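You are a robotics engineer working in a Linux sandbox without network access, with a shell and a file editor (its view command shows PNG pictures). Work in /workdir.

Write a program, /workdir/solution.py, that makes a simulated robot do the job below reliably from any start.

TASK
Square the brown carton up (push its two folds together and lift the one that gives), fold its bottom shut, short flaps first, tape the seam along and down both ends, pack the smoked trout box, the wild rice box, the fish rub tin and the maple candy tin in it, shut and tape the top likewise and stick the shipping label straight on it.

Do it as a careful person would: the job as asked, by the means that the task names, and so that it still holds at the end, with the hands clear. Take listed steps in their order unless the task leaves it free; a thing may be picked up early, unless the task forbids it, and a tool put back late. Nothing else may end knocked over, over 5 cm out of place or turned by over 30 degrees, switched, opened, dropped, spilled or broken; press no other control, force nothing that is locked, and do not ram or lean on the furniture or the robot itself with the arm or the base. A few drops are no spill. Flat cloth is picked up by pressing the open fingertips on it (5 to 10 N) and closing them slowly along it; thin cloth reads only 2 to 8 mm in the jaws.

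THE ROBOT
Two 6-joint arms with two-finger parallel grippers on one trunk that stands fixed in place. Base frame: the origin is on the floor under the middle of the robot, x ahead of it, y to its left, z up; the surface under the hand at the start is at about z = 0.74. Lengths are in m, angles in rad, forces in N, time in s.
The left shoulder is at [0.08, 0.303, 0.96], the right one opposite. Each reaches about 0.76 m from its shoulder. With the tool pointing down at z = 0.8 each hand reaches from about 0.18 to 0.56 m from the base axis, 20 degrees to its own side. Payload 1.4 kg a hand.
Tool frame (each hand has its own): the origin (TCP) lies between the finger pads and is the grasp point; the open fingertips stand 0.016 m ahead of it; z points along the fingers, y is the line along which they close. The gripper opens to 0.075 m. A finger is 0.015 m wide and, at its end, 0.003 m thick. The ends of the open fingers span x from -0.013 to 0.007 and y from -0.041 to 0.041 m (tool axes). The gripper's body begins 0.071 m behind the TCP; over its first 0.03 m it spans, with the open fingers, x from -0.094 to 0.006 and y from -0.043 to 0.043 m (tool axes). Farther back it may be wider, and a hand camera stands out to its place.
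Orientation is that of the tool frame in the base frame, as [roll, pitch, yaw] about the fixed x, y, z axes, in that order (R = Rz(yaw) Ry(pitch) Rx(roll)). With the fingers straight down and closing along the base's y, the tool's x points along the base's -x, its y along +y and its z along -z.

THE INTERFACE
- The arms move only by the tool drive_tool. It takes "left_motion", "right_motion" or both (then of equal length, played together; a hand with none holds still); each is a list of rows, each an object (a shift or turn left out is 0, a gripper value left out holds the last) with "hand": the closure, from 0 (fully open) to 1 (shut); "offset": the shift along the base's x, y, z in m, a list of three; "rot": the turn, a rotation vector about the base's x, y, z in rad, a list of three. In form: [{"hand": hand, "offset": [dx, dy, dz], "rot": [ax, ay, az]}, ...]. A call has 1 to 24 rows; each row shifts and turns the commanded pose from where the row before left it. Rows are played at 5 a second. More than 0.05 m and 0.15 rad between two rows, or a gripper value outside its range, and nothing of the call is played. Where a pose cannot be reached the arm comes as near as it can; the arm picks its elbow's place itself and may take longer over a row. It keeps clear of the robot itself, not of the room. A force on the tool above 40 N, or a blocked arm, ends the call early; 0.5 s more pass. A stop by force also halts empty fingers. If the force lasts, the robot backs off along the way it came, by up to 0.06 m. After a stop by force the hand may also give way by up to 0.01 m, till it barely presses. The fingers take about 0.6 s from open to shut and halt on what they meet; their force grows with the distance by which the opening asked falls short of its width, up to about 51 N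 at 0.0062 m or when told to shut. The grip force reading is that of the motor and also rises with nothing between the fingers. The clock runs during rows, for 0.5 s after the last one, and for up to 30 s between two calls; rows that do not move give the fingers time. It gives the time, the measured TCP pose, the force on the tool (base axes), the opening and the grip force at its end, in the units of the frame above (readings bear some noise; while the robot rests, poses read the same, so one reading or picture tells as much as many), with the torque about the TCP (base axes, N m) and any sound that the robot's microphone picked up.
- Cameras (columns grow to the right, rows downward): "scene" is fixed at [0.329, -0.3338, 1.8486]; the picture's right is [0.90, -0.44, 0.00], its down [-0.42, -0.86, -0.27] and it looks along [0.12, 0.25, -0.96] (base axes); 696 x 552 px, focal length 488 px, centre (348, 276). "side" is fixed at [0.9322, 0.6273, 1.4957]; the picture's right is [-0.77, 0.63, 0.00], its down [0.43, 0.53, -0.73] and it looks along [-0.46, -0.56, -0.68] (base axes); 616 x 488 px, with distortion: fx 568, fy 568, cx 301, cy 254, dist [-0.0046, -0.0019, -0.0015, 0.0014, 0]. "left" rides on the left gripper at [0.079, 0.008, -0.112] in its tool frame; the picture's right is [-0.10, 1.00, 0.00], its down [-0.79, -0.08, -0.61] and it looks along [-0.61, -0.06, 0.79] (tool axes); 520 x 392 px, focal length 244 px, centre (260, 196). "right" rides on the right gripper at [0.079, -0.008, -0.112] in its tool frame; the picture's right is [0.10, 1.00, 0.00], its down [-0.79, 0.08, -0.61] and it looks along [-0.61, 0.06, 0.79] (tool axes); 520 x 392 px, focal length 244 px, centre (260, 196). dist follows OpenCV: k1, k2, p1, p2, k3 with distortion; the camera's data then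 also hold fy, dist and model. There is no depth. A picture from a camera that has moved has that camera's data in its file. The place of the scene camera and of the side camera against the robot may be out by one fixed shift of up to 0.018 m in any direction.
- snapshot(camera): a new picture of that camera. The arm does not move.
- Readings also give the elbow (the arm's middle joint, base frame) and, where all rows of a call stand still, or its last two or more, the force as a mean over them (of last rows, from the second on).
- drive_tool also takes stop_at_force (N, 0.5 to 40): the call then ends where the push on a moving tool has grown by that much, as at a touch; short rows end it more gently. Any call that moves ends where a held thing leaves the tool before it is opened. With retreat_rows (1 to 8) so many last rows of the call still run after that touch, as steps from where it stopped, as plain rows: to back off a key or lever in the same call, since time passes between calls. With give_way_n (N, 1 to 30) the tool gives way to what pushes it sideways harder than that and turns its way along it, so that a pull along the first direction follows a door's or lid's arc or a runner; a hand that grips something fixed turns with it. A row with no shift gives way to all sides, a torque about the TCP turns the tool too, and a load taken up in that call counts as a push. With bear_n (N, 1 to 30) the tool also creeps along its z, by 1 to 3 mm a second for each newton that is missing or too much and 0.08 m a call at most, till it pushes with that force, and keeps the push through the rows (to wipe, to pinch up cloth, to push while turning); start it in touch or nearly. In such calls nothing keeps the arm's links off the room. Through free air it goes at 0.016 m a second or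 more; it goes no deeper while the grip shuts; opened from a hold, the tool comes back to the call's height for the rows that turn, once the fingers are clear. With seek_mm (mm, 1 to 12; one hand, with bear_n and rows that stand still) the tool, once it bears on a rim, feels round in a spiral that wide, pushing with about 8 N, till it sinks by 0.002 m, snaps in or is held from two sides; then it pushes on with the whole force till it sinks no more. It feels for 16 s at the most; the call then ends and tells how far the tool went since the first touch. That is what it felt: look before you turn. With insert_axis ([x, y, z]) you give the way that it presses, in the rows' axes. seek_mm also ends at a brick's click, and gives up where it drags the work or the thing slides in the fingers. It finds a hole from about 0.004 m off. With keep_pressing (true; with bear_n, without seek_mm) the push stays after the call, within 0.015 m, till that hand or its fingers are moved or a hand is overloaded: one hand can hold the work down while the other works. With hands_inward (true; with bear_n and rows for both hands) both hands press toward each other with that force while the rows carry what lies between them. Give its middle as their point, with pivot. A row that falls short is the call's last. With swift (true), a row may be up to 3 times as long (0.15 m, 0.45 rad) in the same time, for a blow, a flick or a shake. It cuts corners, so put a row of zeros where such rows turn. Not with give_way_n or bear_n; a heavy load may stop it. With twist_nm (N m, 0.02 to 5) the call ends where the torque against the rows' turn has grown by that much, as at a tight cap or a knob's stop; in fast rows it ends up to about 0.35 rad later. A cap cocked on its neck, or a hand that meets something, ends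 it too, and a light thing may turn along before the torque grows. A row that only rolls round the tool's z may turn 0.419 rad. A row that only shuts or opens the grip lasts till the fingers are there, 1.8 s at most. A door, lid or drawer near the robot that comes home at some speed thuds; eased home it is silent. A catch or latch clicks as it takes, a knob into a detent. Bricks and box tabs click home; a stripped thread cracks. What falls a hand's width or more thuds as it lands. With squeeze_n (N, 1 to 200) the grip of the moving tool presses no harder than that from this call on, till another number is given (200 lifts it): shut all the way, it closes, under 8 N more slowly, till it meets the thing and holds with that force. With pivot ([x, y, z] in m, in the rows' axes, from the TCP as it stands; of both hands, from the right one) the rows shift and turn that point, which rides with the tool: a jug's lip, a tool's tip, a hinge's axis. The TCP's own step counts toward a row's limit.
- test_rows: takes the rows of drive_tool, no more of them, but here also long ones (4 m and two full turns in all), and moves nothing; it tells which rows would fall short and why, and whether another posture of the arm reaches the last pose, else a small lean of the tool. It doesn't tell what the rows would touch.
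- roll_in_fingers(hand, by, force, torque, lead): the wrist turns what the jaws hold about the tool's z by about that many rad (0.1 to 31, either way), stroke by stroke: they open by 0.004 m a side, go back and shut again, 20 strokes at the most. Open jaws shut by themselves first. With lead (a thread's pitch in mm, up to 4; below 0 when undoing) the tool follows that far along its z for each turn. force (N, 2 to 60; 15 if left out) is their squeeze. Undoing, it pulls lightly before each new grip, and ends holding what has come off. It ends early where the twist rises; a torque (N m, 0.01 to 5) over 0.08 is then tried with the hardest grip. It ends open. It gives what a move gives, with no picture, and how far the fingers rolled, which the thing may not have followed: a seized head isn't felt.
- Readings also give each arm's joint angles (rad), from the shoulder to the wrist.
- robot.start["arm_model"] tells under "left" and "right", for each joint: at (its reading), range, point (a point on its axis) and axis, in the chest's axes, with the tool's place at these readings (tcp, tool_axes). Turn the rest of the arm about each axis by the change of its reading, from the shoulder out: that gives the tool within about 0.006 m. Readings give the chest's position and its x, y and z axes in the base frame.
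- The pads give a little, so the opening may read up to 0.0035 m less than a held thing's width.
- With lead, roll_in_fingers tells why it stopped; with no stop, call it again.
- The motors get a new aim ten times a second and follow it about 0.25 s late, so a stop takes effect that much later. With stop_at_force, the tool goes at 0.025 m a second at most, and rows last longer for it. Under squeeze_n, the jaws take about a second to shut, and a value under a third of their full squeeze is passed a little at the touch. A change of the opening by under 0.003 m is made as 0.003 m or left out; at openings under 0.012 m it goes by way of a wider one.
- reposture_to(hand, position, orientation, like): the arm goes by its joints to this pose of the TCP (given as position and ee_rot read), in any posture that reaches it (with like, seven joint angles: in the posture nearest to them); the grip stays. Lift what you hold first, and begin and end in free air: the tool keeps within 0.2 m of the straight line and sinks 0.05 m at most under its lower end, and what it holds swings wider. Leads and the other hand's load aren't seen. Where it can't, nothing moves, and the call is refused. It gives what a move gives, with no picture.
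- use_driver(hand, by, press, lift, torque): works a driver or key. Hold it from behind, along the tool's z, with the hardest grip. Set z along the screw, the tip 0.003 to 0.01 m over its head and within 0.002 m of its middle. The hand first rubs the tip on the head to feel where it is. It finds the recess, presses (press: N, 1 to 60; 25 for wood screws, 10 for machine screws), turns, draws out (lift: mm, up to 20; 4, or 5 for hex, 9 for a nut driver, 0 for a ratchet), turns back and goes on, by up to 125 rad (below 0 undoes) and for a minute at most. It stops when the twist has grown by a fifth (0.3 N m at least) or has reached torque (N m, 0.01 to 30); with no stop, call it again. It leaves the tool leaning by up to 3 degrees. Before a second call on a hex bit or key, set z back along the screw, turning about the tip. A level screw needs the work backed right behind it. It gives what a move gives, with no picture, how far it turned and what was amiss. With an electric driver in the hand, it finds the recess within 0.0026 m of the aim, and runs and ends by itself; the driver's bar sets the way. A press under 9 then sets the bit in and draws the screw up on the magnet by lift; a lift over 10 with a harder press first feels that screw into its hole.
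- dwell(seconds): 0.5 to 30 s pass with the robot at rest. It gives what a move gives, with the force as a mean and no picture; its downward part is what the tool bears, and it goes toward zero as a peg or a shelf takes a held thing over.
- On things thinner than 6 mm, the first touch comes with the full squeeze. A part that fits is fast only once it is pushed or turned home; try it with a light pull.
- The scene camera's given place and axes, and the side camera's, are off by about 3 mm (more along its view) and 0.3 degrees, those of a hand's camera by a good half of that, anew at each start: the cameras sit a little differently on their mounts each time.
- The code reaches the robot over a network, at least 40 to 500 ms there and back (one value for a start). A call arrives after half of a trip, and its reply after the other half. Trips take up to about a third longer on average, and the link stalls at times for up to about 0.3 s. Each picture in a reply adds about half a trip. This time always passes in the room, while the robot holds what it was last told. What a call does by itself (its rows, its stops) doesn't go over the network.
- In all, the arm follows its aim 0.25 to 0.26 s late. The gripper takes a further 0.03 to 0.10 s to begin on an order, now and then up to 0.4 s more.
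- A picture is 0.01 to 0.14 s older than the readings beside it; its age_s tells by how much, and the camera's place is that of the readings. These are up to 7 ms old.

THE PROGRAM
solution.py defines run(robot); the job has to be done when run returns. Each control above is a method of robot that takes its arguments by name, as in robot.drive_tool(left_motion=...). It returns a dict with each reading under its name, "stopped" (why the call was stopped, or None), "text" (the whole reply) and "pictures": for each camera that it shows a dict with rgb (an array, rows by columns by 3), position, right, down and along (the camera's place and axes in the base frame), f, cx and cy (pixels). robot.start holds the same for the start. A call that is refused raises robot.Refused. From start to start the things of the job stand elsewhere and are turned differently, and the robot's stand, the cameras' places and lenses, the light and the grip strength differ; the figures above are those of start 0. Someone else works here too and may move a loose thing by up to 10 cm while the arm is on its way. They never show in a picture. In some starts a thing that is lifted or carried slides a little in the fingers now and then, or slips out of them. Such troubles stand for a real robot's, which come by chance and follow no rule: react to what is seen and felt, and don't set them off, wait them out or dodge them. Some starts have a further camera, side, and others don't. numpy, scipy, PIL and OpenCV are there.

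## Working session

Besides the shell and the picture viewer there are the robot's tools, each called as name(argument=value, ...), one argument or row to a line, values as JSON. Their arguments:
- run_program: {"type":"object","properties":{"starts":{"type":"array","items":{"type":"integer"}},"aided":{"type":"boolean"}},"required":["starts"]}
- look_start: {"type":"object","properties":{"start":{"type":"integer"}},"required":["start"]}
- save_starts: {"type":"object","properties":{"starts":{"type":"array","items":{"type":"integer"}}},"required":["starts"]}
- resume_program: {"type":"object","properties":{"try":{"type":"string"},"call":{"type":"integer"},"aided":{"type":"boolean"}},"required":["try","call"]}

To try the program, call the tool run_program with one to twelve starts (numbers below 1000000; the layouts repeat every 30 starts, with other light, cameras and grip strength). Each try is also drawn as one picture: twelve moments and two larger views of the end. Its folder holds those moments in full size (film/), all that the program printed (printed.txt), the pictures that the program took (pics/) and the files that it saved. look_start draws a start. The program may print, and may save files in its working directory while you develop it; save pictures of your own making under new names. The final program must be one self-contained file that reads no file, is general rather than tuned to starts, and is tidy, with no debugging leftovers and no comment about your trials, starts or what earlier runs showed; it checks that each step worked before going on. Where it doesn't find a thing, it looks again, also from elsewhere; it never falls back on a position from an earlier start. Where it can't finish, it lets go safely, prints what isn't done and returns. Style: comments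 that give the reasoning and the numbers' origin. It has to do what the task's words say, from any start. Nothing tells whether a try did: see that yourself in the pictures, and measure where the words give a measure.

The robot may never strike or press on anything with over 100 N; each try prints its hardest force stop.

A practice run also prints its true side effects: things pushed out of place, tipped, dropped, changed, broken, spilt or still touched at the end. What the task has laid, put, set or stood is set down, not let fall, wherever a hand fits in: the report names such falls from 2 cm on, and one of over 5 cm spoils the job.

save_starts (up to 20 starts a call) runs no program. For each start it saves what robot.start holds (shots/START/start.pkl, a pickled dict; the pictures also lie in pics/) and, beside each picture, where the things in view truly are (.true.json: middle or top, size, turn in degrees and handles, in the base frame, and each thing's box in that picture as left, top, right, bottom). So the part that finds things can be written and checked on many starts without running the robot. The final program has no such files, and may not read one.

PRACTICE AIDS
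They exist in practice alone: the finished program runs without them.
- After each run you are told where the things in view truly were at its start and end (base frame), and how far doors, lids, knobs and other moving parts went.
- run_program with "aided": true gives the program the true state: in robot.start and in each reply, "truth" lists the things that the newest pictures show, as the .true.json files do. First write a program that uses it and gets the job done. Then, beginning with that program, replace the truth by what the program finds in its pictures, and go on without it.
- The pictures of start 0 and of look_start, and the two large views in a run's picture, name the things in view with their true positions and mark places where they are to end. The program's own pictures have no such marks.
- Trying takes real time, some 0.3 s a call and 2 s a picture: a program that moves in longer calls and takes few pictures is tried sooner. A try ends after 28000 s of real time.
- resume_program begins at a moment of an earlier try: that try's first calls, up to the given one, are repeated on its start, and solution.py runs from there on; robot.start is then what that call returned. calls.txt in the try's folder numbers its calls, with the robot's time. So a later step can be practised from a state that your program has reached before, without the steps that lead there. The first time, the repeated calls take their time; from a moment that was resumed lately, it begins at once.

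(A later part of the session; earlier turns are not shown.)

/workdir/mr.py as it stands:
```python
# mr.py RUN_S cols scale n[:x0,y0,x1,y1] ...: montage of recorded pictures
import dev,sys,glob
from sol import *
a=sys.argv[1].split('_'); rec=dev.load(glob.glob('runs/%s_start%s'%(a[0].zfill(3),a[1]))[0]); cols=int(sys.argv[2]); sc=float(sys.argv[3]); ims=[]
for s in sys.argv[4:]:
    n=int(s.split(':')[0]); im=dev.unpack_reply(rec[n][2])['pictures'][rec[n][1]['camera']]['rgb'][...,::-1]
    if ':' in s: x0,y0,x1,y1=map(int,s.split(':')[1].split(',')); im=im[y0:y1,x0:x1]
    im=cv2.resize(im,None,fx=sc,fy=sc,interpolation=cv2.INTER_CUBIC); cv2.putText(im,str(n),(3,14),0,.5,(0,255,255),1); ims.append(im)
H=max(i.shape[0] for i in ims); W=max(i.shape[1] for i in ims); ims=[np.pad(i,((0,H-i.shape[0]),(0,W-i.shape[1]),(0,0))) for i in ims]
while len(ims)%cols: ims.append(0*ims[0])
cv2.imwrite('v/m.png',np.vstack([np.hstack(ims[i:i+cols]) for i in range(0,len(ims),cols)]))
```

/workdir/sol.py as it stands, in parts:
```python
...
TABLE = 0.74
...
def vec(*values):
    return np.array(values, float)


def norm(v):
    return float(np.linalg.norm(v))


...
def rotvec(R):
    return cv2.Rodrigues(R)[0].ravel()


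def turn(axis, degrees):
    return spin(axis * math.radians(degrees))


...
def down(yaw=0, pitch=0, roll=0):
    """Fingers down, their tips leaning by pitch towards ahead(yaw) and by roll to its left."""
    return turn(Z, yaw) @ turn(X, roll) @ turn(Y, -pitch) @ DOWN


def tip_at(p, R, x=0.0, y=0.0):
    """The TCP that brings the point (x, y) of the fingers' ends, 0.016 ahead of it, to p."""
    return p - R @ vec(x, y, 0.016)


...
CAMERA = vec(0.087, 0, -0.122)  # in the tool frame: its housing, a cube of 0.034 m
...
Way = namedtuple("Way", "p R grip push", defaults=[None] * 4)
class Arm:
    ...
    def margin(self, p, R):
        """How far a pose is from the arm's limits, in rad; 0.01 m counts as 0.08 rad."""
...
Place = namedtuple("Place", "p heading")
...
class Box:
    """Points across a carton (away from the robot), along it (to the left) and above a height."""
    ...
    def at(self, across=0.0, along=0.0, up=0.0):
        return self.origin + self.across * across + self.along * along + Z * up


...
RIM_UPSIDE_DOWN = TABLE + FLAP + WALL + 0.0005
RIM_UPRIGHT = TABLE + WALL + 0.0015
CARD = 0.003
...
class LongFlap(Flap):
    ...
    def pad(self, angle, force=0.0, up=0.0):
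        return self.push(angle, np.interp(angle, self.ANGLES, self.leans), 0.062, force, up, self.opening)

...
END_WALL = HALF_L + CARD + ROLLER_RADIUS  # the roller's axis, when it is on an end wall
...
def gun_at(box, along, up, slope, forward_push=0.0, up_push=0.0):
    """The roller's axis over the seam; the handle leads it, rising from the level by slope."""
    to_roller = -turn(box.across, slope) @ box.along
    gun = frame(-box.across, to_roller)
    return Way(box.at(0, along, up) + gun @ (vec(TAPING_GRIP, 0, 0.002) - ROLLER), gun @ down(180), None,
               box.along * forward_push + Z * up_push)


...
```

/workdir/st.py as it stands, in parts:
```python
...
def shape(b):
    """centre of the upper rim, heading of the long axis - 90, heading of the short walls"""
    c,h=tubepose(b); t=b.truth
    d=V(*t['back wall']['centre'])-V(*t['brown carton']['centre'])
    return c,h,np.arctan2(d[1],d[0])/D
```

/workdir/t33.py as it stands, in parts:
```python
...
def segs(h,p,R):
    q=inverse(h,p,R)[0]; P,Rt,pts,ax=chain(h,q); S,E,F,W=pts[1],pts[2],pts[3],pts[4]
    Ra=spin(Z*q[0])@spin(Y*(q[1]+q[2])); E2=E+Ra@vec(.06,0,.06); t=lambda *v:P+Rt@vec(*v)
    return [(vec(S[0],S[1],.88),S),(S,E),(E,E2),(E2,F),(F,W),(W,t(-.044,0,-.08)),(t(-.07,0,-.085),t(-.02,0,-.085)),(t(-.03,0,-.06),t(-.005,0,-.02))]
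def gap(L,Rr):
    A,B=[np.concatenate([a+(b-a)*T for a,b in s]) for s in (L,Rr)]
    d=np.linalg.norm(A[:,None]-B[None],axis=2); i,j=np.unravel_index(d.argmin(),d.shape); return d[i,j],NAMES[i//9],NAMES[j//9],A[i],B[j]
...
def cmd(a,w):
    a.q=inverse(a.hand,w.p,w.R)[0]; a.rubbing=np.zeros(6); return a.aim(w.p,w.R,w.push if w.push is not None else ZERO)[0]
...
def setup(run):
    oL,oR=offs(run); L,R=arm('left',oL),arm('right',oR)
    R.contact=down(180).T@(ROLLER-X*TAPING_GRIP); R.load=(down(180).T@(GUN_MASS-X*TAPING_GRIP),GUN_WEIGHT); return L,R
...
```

```bash
cd /workdir && cat > t35.py <<'EOF'
from t33 import *
import itertools
L,R=setup('110_start72')
res=[]
boxes=[Box(Place(vec(x,y,TABLE),h),rim+CARD) for x,y,h,rim in((.44,-.11,3,RIM_UPSIDE_DOWN),(.44,-.11,3,RIM_UPRIGHT),(.45,-.105,-4,RIM_UPSIDE_DOWN))]
RS=[]
for box in boxes:
    w=gun_at(box,END_WALL+.012,-.025,12); w=w._replace(p=w.p+box.across*.002+w.R@vec(-.003,0,.007),R=w.R@turn(Y,2)); RS.append(segs('right',*cmd(R,w)))
def ev(ac,al,yaw,pit,rol):
    g=[];m=[];D=[]
    for box,rs in zip(boxes,RS):
        Rl=down(yaw,pit,rol); w=Way(tip_at(box.at(ac,al,0),Rl),Rl,1,-Z*12)
        c=cmd(L,w); g.append(gap(segs('left',*c),rs)); m.append(min(L.margin(w.p,Rl),L.margin(*c))); D.append((norm(c[0]-w.p),norm(rotvec(c[1]@Rl.T))))
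    cam=(Rl@(CAMERA-vec(0,0,.016)))
    return min(g,key=lambda t:t[0])[:3],[round(x[0],3) for x in g],round(min(m),2),np.round(np.max(D,0),3),cam.round(3),round(math.degrees(math.acos(-Rl[2,2])))
print('now',ev(0,.01,-10,28,-22))
for ac,al,yaw,pit,rol in itertools.product((0,-.02),(0.01,.03,.05),(-10,-25,-40),(28,36,44),(-22,-10,0)):
    res.append((ev(ac,al,yaw,pit,rol),(ac,al,yaw,pit,rol)))
res.sort(key=lambda r:-r[0][0][0])
for lim in(36,42,50):
    print('tilt<=',lim)
    for r in [r for r in res if r[0][5]<=lim and r[0][2]>.05][:7]: print(r[1],'%.3f'%r[0][0][0],*r[0][0][1:],*r[0][1:])
EOF
./py t35.py
```

```text
now ((np.float64(0.11010499506980839), 'upper', 'fore'), [np.float64(0.11), np.float64(0.143), np.float64(0.129)], 0.44, array([0.091, 0.305]), array([-0.134,  0.054,  0.075]), 35)
tilt<= 36
(-0.02, 0.05, -10, 28, -22) 0.135 fore fore [np.float64(0.135), np.float64(0.137), np.float64(0.139)] 0.58 [0.09 0.31] [-0.134  0.054  0.075] 35
(-0.02, 0.03, -10, 28, -22) 0.133 fore fore [np.float64(0.133), np.float64(0.135), np.float64(0.138)] 0.6 [0.09  0.308] [-0.134  0.054  0.075] 35
(-0.02, 0.05, -25, 28, -22) 0.131 upper wrist1 [np.float64(0.131), np.float64(0.15), np.float64(0.147)] 0.61 [0.09  0.296] [-0.116  0.087  0.075] 35
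(0, 0.05, -40, 36, 0) 0.131 upper fore [np.float64(0.131), np.float64(0.133), np.float64(0.138)] 0.58 [0.092 0.312] [-0.116  0.097  0.061] 36
(0, 0.05, -10, 28, -22) 0.130 upper wrist1 [np.float64(0.13), np.float64(0.148), np.float64(0.145)] 0.61 [0.092 0.311] [-0.134  0.054  0.075] 35
(0, 0.05, -25, 36, 0) 0.125 fore fore [np.float64(0.125), np.float64(0.127), np.float64(0.135)] 0.54 [0.09  0.306] [-0.137  0.064  0.061] 36
(-0.02, 0.05, -10, 28, -10) 0.124 upper fore [np.float64(0.124), np.float64(0.135), np.float64(0.143)] 0.49 [0.085 0.281] [-0.137  0.038  0.08 ] 30
tilt<= 42
(0, 0.05, -25, 36, -22) 0.139 fore fore [np.float64(0.139), np.float64(0.142), np.float64(0.139)] 0.77 [0.092 0.308] [-0.128  0.085  0.056] 41
(-0.02, 0.05, -40, 36, -22) 0.136 upper wrist1 [np.float64(0.136), np.float64(0.147), np.float64(0.141)] 0.74 [0.091 0.309] [-0.101  0.115  0.056] 41
(-0.02, 0.05, -10, 28, -22) 0.135 fore fore [np.float64(0.135), np.float64(0.137), np.float64(0.139)] 0.58 [0.09 0.31] [-0.134  0.054  0.075] 35
(-0.02, 0.05, -40, 36, -10) 0.134 fore fore [np.float64(0.134), np.float64(0.135), np.float64(0.139)] 0.71 [0.091 0.312] [-0.109  0.105  0.06 ] 37
(0, 0.05, -25, 36, -10) 0.133 fore fore [np.float64(0.133), np.float64(0.135), np.float64(0.139)] 0.64 [0.091 0.309] [-0.133  0.074  0.06 ] 37
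(-0.02, 0.03, -10, 28, -22) 0.133 fore fore [np.float64(0.133), np.float64(0.135), np.float64(0.138)] 0.6 [0.09  0.308] [-0.134  0.054  0.075] 35
(0, 0.03, -25, 36, -22) 0.132 upper wrist1 [np.float64(0.132), np.float64(0.141), np.float64(0.137)] 0.69 [0.092 0.306] [-0.128  0.085  0.056] 41
tilt<= 50
(0, 0.05, -25, 36, -22) 0.139 fore fore [np.float64(0.139), np.float64(0.142), np.float64(0.139)] 0.77 [0.092 0.308] [-0.128  0.085  0.056] 41
(-0.02, 0.05, -40, 36, -22) 0.136 upper wrist1 [np.float64(0.136), np.float64(0.147), np.float64(0.141)] 0.74 [0.091 0.309] [-0.101  0.115  0.056] 41
(-0.02, 0.05, -10, 28, -22) 0.135 fore fore [np.float64(0.135), np.float64(0.137), np.float64(0.139)] 0.58 [0.09 0.31] [-0.134  0.054  0.075] 35
(-0.02, 0.05, -40, 36, -10) 0.134 fore fore [np.float64(0.134), np.float64(0.135), np.float64(0.139)] 0.71 [0.091 0.312] [-0.109  0.105  0.06 ] 37
(0, 0.05, -25, 36, -10) 0.133 fore fore [np.float64(0.133), np.float64(0.135), np.float64(0.139)] 0.64 [0.091 0.309] [-0.133  0.074  0.06 ] 37
(-0.02, 0.03, -10, 28, -22) 0.133 fore fore [np.float64(0.133), np.float64(0.135), np.float64(0.138)] 0.6 [0.09  0.308] [-0.134  0.054  0.075] 35
(0, 0.03, -25, 36, -22) 0.132 upper wrist1 [np.float64(0.132), np.float64(0.141), np.float64(0.137)] 0.69 [0.092 0.306] [-0.128  0.085  0.056] 41
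```

```bash
cd /workdir && ./st 110_74 9 | cut -c1-150 | tail -32; cat runs/110_start74/printed.txt | tail -3;  ./py t27.py 2>/dev/null | tail -30 | cut -c1-200
```

```text
526 held:1726 R[0,-1,0 r0] c 447,-108,792 h4.1 t-1 w92 
527 = fit_carton (447,-110 h3.9 (56.2 50.7 95 95 -1.5) 0.531) T c 447,-108,792 h4.1 w92
528 seam:1831 L[0,-1,2 r0 w59.6] 
530 seam:1833 L[0,1,8 r0 w59.2] D95 
531 = fit_carton (446,-110 h4.1 () 0.703) T
532 = spot_gun 326,-330 h-74.6 T -
534 gun:1260 R[-1,-1,1 r0 w55.2] G 327,-323,769 y-74 t0 
535 = share still_there 0.012
535 = still_there True 
536 reach:428 R[-1,1,1 r0 w55.2] 
537 gun:1263 R[-1,0,1 r1 w21.6] G 327,-323,769 y-74 t0 
538 gun:1267 R[-2,1,1 r0 w21.6] G 328,-326,892 y-80 t35 
540 gun:1907 R[5,-1,12 r3] G - heard: thud
541 down:1934 R[5,-2,-26 r5] 
542 down:1934 R[5,-1,-28 r6 w55.6] 
543 gun:1246 R[2,3,-37 r7 w55.6] 
544 = spot_gun None T -
545 find:986 R[0,0,2 r1 w75.2] 
546 = spot_gun None right T -
547 find:986 R[0,0,1 r1 w75.2] 
548 = spot_gun None right T -
549 find:986 R[1,-4,2 r1 w75.2] 
550 = spot_gun None right T -
551 find:986 R[-1,-3,-1 r1 w75.2] 
552 = spot_gun None right T -
553 find:986 R[-1,-5,0 r0 w75.2] 
554 = spot_gun None right T -
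555 find:988 R[-2,-3,1 r0 w75.2] 
557 tape:1983 L[0,2,-10 r2] G - 
== 557 FAILED the tape gun is nowhere to be seen @tape_top:2076 seam:2054 use_gun:2012 lay_tape:1962 fetch_gun:1905 take_gun:1247 find:
557 FAILED the tape gun is nowhere to be seen @tape_top:2076 tape_seam:2054 use_gun:2012 lay_tape:1962 fetch_gun:1905 take_gun:1247 find:990
088_start10 458 take_gun:1155 right row 7 ( z0.875 
088_start8 95 take_good:1221 left row 5 ( z0.856 
089_start14 347 take_good:1221 left row 5 ( z0.864 
089_start19 335 take_good:1221 left row 5 ( z0.879 
095_start10 597 take_gun:1164 right row 8 ( z0.911  blue tape t0 z0.769
095_start15 262 use_gun:1819 right row 21  z1.121 
096_start17 98 take_good:1246 left row 5 ( z0.857 
096_start7 91 set_down:1200* left row 1 ( z0.810 
099_start22 468 take_gun:1191 right row 4 ( z0.848 
099_start25 501 take_gun:1191 right row 5 ( z0.870 
099_start28 443 take_good:1261 left row 5 ( z0.876 
101_start10 498 take_gun:1194 right row 10  z0.946 
101_start14 104 set_down:1217 left row 11  z0.817 
101_start14 120 take_good:1264 left row 5 ( z0.863 
101_start16 235 take_gun:1194 right row 7 ( z0.902  blue tape t0 z0.769
101_start19 71 set_down:1217 left row 9 ( z0.813 
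101_start5 94 take_good:1264 left row 6 ( z0.865 
101_start5 262 take_gun:1194 right row 8 ( z0.906  blue tape t0 z0.769
106_start35 389 take_good:1287 left row 6 ( z0.880 
106_start37 81 take_good:1287 left row 6 ( z0.871 
106_start41 66 take_good:1287 left row 6 ( z0.868 
106_start49 340 put_inside:2053 left row 4 ( z0.987  smoked tr t90 z0.800
110_start72 519 lay_tape:1967 right row 1 ( z1.100 
110_start74 539 fetch_gun:1907 right row 22  z1.118 
90
```

```bash
cd /workdir && ls runs/110_start72 runs/110_start72/film | head -40; ./py mr.py 110_72 2 1.0 536 537 && cp v/m.png v/a.png; ./py mr.py 110_74 2 1.0 558 544 && ./py - <<'EOF'
import cv2,numpy as np
a,b=cv2.imread('/workdir/v/a.png'),cv2.imread('/workdir/v/m.png'); W=max(a.shape[1],b.shape[1])
cv2.imwrite('/workdir/v/m.png',np.vstack([np.pad(i,((0,0),(0,W-i.shape[1]),(0,0))) for i in(a,b)]))
EOF
```

```text
runs/110_start72:
calls.txt
film
film.png
log.txt
pics
printed.txt
rec.pkl
solution.py

runs/110_start72/film:
00_0s.png
01_81s.png
02_188s.png
03_315s.png
04_457s.png
05_563s.png
06_704s.png
07_880s.png
08_991s.png
09_1055s.png
10_1149s.png
11_1168s.png
```

View /workdir/v/m.png

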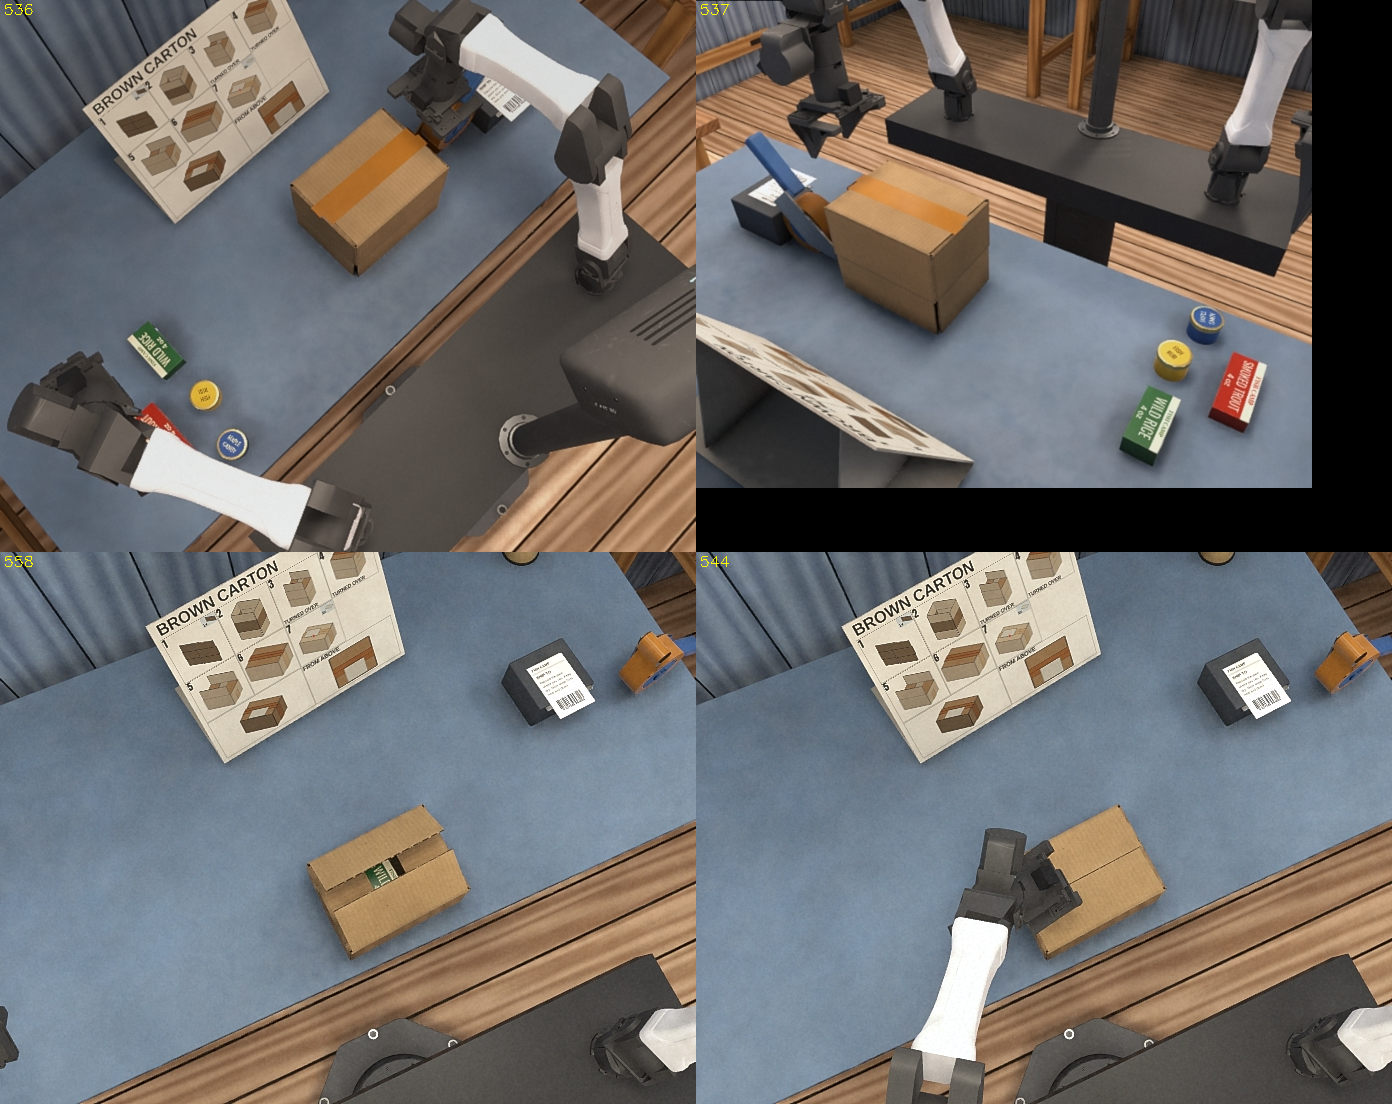

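```bash
cd /workdir && cat parts/70_erect.py; ./st 110_89 2 | cut -c1-150 | head -60
```

```text
# ---------------------------------------------------------------- squaring up

class Box:
    """Points across a carton (away from the robot), along it (to the left) and above a height."""

    def __init__(self, place, height):
        self.origin, self.heading = at_height(place.p, height), place.heading
        self.across, self.along = ahead(place.heading), ahead(place.heading + 90)

    def at(self, across=0.0, along=0.0, up=0.0):
        return self.origin + self.across * across + self.along * along + Z * up


def open_folds(rig, flat, opening, slack):
    """Push the folds together and swing the right one up and over; say whether the carton opened.

    Flat, the walls are at dead centre, and only a push at the height of the right fold's crease
    has leverage. So that hand has one fingertip on the table and the other, a little open, at the
    crease. The short wall under that fold turns about the end of the long wall that stays down.
    The left hand is a mere stop. It lands with some slack, so as not to come down on the card.
    """
    box, H = Box(flat._replace(p=flat.p + ahead(flat.heading + 90) * slack), TABLE), turn(Z, flat.heading)
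    left_R, right_R, bear = H @ down(10, 8, -32), H @ down(-10, 8, 25), -2 * Z
    crease = (opening + 0.006) * math.sin(math.radians(25))

    def stop(back=0.0, up=0.0, push=0.0):
        return Way(tip_at(box.at(0, FLAT_HALF[1] + 0.003 + back, up), left_R, 0.002), left_R, 1,
                   ZERO if up else bear - box.along * push)

    def lifter(angle, radius, push=0.0, lift=0.0, up=0.0):
        p = box.at(0, HALF_W - HALF_L, crease + up) - turn(box.across, -angle) @ box.along * radius
        return Way(tip_at(p, right_R, 0.002, opening / 2 + 0.003), right_R, closure(opening), box.along * push + Z * lift)

    def stop_holds():
        return rig.left.lag() @ box.along > -0.015

    rig.travel(left=rig.left.swing(stop(0.014, 0.14)), right=rig.right.swing(lifter(0, 0.175 + slack, up=0.14)))
    rig.move(left=stop(0.008, 0.018), right=lifter(0, 0.172 + slack, up=0.018))
    rig.settle(*SIDE)
    opened = False
    if still_there(rig, FLAT_SHAPE, flat):
        # A leaning fingertip judders when it slides on the table. So both close in above it, and
        # the right one brings the carton up to the left one.
        rig.move(left=[stop(0.003, 0.004), stop(0.001, 0.001), stop(0.001), stop(0.001), stop(0.001, push=1), stop(push=6)],
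                 right=[lifter(0, 0.167 + slack, up=0.004), lifter(0, 0.163 + slack, up=0.001), lifter(0, 0.161, 0, -1),
                        lifter(0, 0.159, 1, -1), lifter(0, 0.159, 3, -1), lifter(0, 0.161, 6, -1)], step=0.004)
        for angle, push in ((6, 8), (7, 13), (7, 20), (15, 9), (35, 7), (50, 6)):
            if stop_holds() and (push < 20 or rig.right.lag()[2] < 0.006):  # no harder, once the fold rises
                rig.move(left=stop(push=push), right=lifter(angle, 0.161 if angle < 40 else 0.158, push, 0.6 + 0.06 * push), step=0.01)
        # Tilted as one plate, it would hold the hands 0.04 m farther apart.
        opened = stop_holds() and (rig.left.lag() - rig.right.lag()) @ box.along < 0.012
        if not opened:
            rig.move(left=[stop(push=3), stop(up=0.015 * (not stop_holds()))],
                     right=[lifter(10, 0.165, 2), lifter(0, 0.175, up=0.005)], step=0.015)
    if opened:
        for angle, radius, push in ((60, 0.155, 5), (80, 0.15, 3.5), (100, 0.148, 3)):
            rig.move(left=stop(push=push), right=lifter(angle, radius, push, 0.5), step=0.012)
        rig.move(right=lifter(106, 0.15, 3, -3), step=0.01)
    rig.move(left=[stop(0.012, 0.004 if opened else 0.02), stop(0.05, 0.06), stop(0.14, 0.18)])
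    if opened:
        # A crease keeps 0.6 of the angle it is held at, so go on to the walls' limit of 135.
        rig.move(right=[lifter(angle, 0.155, 2.5, -4) for angle in (120, 133)], step=0.012, hold=28)
        rig.move(right=[lifter(120, 0.158, 1.5, -2), lifter(105, 0.16, 1, -1), lifter(90, 0.16), lifter(75, 0.162),
                        lifter(60, 0.2), lifter(60, 0.24)], step=0.015)
    rig.move(right=rig.right.rise(0.97))
    return opened


def see_lying(rig, guess):
    """The opened carton's place and the slant of its short walls; no place if it fell flat again."""
    rig.park(*SIDE)
    place, (slant,), match = fit_carton(rig.look(), lying_tube, guess, (80,), (12,))
    return place if match > 0.78 and 60 < slant < 102 else None, slant


def square_up(rig, bench):
    for opening, slack in ((0.015, 0.003), (0.015, 0.007), (0.010, 0.005), (0.020, 0.003), (0.012, 0.008)):
        place_flat(rig, bench)
        if open_folds(rig, bench.flat, opening, slack):
            bench.carton, _ = see_lying(rig, Place(bench.flat.p + ahead(bench.flat.heading + 90) * HALF_W, bench.flat.heading))
            if bench.carton:
                return
    raise Failed("the carton did not open")


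def stand_up(rig, bench):
    """Pinch the upper flap at the near end and lift that end, while the far end slides in under it."""
    arm = rig.right

    def hand(foot, heading, tilt, bend, back=0.0):
        """foot is the middle of the lower far edge; the flap is bent up from the table by bend."""
        H = turn(Z, heading)
        hinge = turn(Y, tilt) @ vec(-WALL - FLAP, -0.03, 2 * HALF_W + 0.002)
        R = H @ turn(Y, bend) @ frame(ahead(45), ahead(-45))
        return Way(foot + H @ (hinge - turn(Y, bend) @ X * 0.055) - R[:, 2] * back, R)

    for _ in range(3):
        tube, slant = see_lying(rig, bench.carton)
        if not tube:
            raise Failed("the carton did not stay open")
        start = tube.p + ahead(tube.heading) * FLAT_HALF[0]
        ready = hand(start, tube.heading, 0, 28, 0.06)
        rig.travel(right=arm.swing(Way(ready.p + vec(0, -0.03, 0.09), ready.R, 0)) + [ready])
        rig.settle("right")
        if still_there(rig, lying_tube(slant), tube):
            rig.move(right=hand(start, tube.heading, 0, 28), step=0.015)
            rig.move(right=Way(grip=1))
            if has_card(arm):
                break
            rig.move(right=[Way(grip=0), ready])
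        rig.move(right=arm.rise(1.02))
    else:
        raise Failed("the carton's flap could not be pinched")
    end = STAND_AT.p - X * HALF_W + Y * 0.015
    # Share of the foot's way, tilt, bend and lift. The lift at 68 lets the foot come all the way.
    for f, tilt, bend, up in ((0.1, 12, 40, 0), (0.25, 25, 52, 0), (0.45, 40, 66, 0), (0.7, 55, 78, 0.002),
                              (1, 68, 85, 0.008), (1, 68, 85, 0), (1, 76, 85, -0.001), (1, 84, 86, -0.001), (1, 90, 87, -0.001)):
        rig.move(right=hand(start + (end - start) * f + Z * up, tube.heading * (1 - f), tilt, bend), step=0.02, swivel=0.08)
    if not has_card(arm):
        raise Failed("the carton's flap slipped out of the fingers")
    rig.move(right=Way(grip=0.5))
    rig.move(right=hand(end, 0, 90, 87, 0.08))
    rig.travel(right=arm.raised(arm.p + vec(0, -0.08, 0.03), arm.R))
    bench.carton = STAND_AT


def has_card(arm):
    return 0.0012 < arm.opening < 0.007


78 = spot_flat 534,68 h0.0 T 530,70 h0
79 flat:1437 L[-2,-1,1 r1] R[-2,0,3 r0] c 530,70,746 h0.0 t0 w2 
80 flat:1438 L[1,2,1 r1] R[-1,-1,1 r0] 
83 = share still_there 0.004
83 = still_there True 
84 flat:1441 L[1,-1,0 r0] R[-3,4,-1 r1] 
85 flat:1442 L[22,4,2 r5] R[11,8,0 r3] c 442,28,746 h0.3 t0 w2 
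86 flat:1443 L[-4,4,-5 r1] R[-4,0,-3 r1] c 440,26,746 h1.0 t0 w2 
87 flat:1444 L[1,5,0 r1] R[-2,1,-3 r1] 
88 flat:1449 L[0,3,-2 r1] R[-4,-2,-2 r0] 
89 = spot_flat 445,24 h1.4 T 440,26 h1
90 flat:1437 L[0,-2,0 r0] R[2,1,1 r0] c 440,26,746 h1.0 t0 w2 
91 flat:1438 L[0,-2,2 r0] R[1,0,2 r0] 
94 = share still_there 0.002
94 = still_there True 
95 flat:1441 L[0,-1,1 r0] R[-3,3,-1 r1] 
96 flat:1442 L[17,2,2 r3] R[16,6,0 r4] c 435,25,747 h0.0 t0 w2 
97 flat:1443 L[-3,2,-5 r1] R[-4,-2,-5 r1] c 434,25,746 h0.3 t0 w2 
98 flat:1444 L[1,3,-5 r1] R[0,-2,-2 r1] 
99 flat:1449 L[3,3,1 r0] R[1,-4,-1 r1] 
100 = spot_flat 439,22 h0.4 T 434,25 h0
101 folds:1493 L[-3,0,0 r0] R[0,-1,2 r0 w15.1] c 434,25,746 h0.3 t0 w2 
102 folds:1494 L[1,1,1 r0] R[0,-1,0 r0 w15.1] 
103 = share still_there 0.003
103 = still_there True 
104 folds:1500 L[-1,1,2 r1] R[-4,5,-1 r1 w14.6] c 434,30,746 h-0.5 t0 w2 
105 folds:1505 L[-1,1,2 r1] R[-2,5,-1 r1 w14.3] c 434,30,755 h-0.3 t2 w2 
106 folds:1505 L[-1,1,2 r1] R[0,7,3 r1 w14.0] c 436,31,759 h0.3 t0 w11 
107 folds:1505 L[-2,-1,1 r0] D82 R[4,5,9 r1 w13.8] D82 c 438,30,762 h1.0 t0 w14 
108 folds:1505 L[-2,-1,2 r0] R[4,5,4 r2 w14.3] c 438,31,770 h0.8 t1 w18 
109 folds:1505 L[-2,-1,2 r0] R[1,13,6 r4 w14.9] c 435,48,798 h0.0 t0 w42 
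110 folds:1505 L[-2,-1,2 r1] R[1,16,10 r5 w14.9] c 434,64,814 h0.0 t1 w57 
111 folds:1513 L[-2,-1,2 r1] R[1,12,9 r4 w14.9] c 434,74,819 h-0.3 t1 w65 
112 folds:1513 L[-2,-1,2 r1] R[2,8,10 r3 w14.9] c 434,97,827 h-0.3 t1 w83 
113 folds:1513 L[-2,-1,2 r1] R[4,-1,6 r2 w14.9] c 436,116,824 h0.3 t1 w101 
114 folds:1514 R[-1,-1,0 r1 w14.9] c 433,115,822 h-1.0 t2 w114 
115 folds:1515 L[-3,-1,-1 r0] c 432,116,817 h-0.5 t0 w113 
117 folds:1518 R[-3,2,-2 r1 w15.1] c 432,156,800 h-1.0 t0 w135 
118 folds:1519 R[-1,0,-3 r1 w15.1] c 432,100,824 h-0.8 t0 w91 
119 folds:1521 R[-1,0,-3 r1 w15.1] 
120 lying:1527 L[-2,0,0 r0] R[-1,-1,1 r0 w15.1] 
121 = fit_carton (434,110 h-0.6 (86) 0.712) T 
122 = spot_flat 374,93 h89.0 T 430,19 h-1
123 flat:1437 L[-4,1,-1 r0] R[1,-1,3 r1] c 432,100,824 h-0.8 t0 w91 
124 flat:1438 L[-5,-4,-8 r2] R[2,2,2 r0] c 434,95,824 h-0.8 t0 w88 
127 = share still_there 0.012
127 = still_there True 
128 flat:1441 L[2,6,4 r3] R[3,-3,1 r2] c 436,95,824 h-1.0 t0 w92 
129 flat:1442 L[-32,54,1 r15] R[-7,-8,5 r3] c 482,12,825 h-34.3 t1 w93 
130 flat:1443 L[2,14,-9 r2] R[-6,-7,-3 r2] c 482,-9,824 h-43.7 t0 w93 
131 flat:1444 L[1,9,-8 r1] R[1,-6,-5 r0] c 482,-8,824 h-45.7 t0 w88 
133 flat:1449 L[0,3,-1 r0] R[-3,-1,2 r1] 
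134 = spot_flat 444,-4 h44.8 T 426,-62 h-46
136 flat:1437 L[1,-1,-1 r0] R[0,1,3 r0] 
137 flat:1438 L[-1,-1,-2 r0] R[15,8,19 r4] 
140 = share still_there 0.101
140 = still_there True 
141 flat:1441 L[24,-14,6 r6] R[-14,15,-2 r4] 
142 flat:1442 L[0,-18,2 r4] R[6,17,0 r4] c 444,10,823 h-60.8 t0 w82 
143 flat:1443 L[-1,-2,-1 r2] R[-6,0,-4 r1] 
```

```bash
cd /workdir && cat parts/45_carton_vision.py; grep -n "def spot_flat" -B3 -A32 parts/40_vision.py; grep -h "fit_carton ([^(]*([0-9.]*) " runs/1*/log.txt runs/09*/log.txt | grep -o "([0-9.]*) [0-9.]*)" | awk '{print $2}' | tr -d ')' | sort -n | head -20 | tr '\n' ' '; ./py mr.py 110_89 1 1.5 121
```

```text
def carton_evidence(view):
    """Card in any light counts for the carton and bare table against it; the rest may hide either."""
    colours = Colours(view)
    return np.where(colours.table, -1.0, colours.tan * table_in_view(view, colours))


def lying_tube(slant):
    """Squared up and still lying; slant is the short walls' angle from the table."""
    foot = block(FLAT_HALF[0], HALF_L + 0.002, 0, 0)
    return [np.vstack([foot, foot + turn(X, -slant) @ Y * -2 * HALF_W + Z * 0.004])]


def standing(rim, angles, skew=0.0):
    """The walls up to the rim, and the near, far, right and left flaps, folded in by angles."""
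    sides = ((-X, HALF_W, HALF_L), (X, HALF_W, HALF_L), (-Y, HALF_L, HALF_W), (Y, HALF_L, HALF_W))
    solids = []
    for (out, distance, half), angle in zip(sides, angles):
        hinge = out * (distance + 0.001) + np.outer((-half, half), np.cross(Z, out)) + Z * (rim - TABLE)
        a = math.radians(angle)
        solids.append(np.vstack([hinge, hinge * (1, 1, 0)]))
        solids.append(np.vstack([hinge, hinge + FLAP * (Z * math.cos(a) - out * math.sin(a))]))
    if rim < TABLE + WALL + FLAP / 2:  # upright, it has its bottom
        solids.append(block(HALF_W, HALF_L, 0, 0.008))
    return [solid + np.outer(solid[:, 0], Y) * math.radians(skew) for solid in solids]


def shut(top):
    return [block(HALF_W + 0.002, HALF_L + 0.002, 0, top - TABLE)]


def fit_carton(view, shape, guess, extras=(), spreads=(), reach=0.12):
    """Fit shape(*extras) near the guess. Each extra may stray by about its spread.

    Returns the place, the extras, and the share of the outline that is card less that which is table.
    """
    evidence = cv2.GaussianBlur(carton_evidence(view).astype(np.float32), (0, 0), 1.0)
    pixel = norm(view.p - guess.p) / view.f

    def score(x):
        strain = (((x[3:] - np.array(extras)) / spreads) ** 2).sum() if extras else 0
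        return covered(view, evidence, placed(shape(*x[3:]), *x[:3])) * pixel ** 2 - 2e-5 * strain

    shifts = np.arange(-reach, reach + 0.001, 0.03)
    starts = [vec(guess.p[0] + dx, guess.p[1] + dy, guess.heading, *extras) for dx in shifts for dy in shifts]
    x, _ = climb(score, max(starts, key=score), (0.012, 0.012, 6, *spreads), halvings=6)
    return Place(vec(*x[:2], TABLE), x[2]), x[3:], share(view, evidence, placed(shape(*x[3:]), *x[:3]))


def lookout_over(hand, p):
    """A pose, above all that stands on the table, from which the hand's camera sees p."""
    out = at_height(p - shoulder(hand), 0)
    reach = np.clip(norm(out) - 0.08, 0.2, 0.36)
    pitch = math.degrees(math.atan2(norm(out) - reach, 1.0 - TABLE))
    return Way(at_height(shoulder(hand) + unit(out) * reach, 1.0), down(heading_of(out), pitch), 0)


def find(rig, what, spot, hand, near=(), view=None):
    """Look from above; failing that, with the hand's camera, where it was and over its side."""
    found = spot(view or rig.look())
    others = [vec(x, y * SIDE[hand], TABLE) for x, y in ((0.45, 0.45), (0.3, 0.35), (0.6, 0.3), (0.35, 0.6))]
    for p in [*near, *others]:
        if not found:
            rig.travel(**{hand: rig.arms[hand].swing(lookout_over(hand, p)) + [Way(), Way()]})
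            found = spot(rig.look(hand))
    rig.park(hand)
    if not found:
        raise Failed(f"the {what} is nowhere to be seen")
    return found


def still_there(rig, shape, place, camera="scene"):
    """Whatever hides part of a thing, bare table shows in its outline only if it was moved.

    Glare can look like table, so a place at which the thing was then found again is trusted.
    """
    if any(norm(place.p - p) < 0.006 for p in rig.doubted):
        return True
    view = rig.look(camera)
    if share(view, Colours(view).table, put(shape, place)) < 0.12:
        return True
    rig.doubted.append(place.p)
    return False


255-    return mask > 0
256-
257-
258:def spot_flat(view):
259-    """The flat carton's middle, headed so that its short upper panel is on the left."""
260-    colours = Colours(view)
261-    card = colours.brown & table_in_view(view, colours)
262-    evidence = np.where(colours.table, -1, card)
263-    solid = cv2.erode(card.astype(np.uint8), np.ones((7, 7), np.uint8)) > 0
264-    for middle in blobs(view, solid, TABLE + 0.01, 0.02)[:2]:
265-        place = fit_shape(view, evidence, FLAT_SHAPE, lambda _: middle, range(-90, 90, 10))
266-        if share(view, evidence, put(FLAT_SHAPE, place)) > 0.5:
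267-            # The slots between the upper flaps are dark lines 0.03 m to the left of the middle.
268-            def slots(heading):
269-                grid = np.array([[(x, y, 0.01) for x in (-0.115, -0.1, -0.085, -0.07, 0.07, 0.085, 0.1, 0.115)]
270-                                 for y in np.arange(0.02, 0.041, 0.001)])
271-                lines = sample(colours.light, view.project(placed([grid], *place.p[:2], heading)[0]))
272-                return (lines - np.median(lines, 0)).mean(1).min()
273-
274-            return Place(place.p, wrap(min((place.heading, place.heading + 180), key=slots)))
275-    return None
276-
277-
0.0134 0.455 0.456 0.468 0.495 0.556 0.556 0.557 0.558 0.56 0.561 0.562 0.564 0.566 0.567 0.57 0.575 0.58 0.581 0.581 
```

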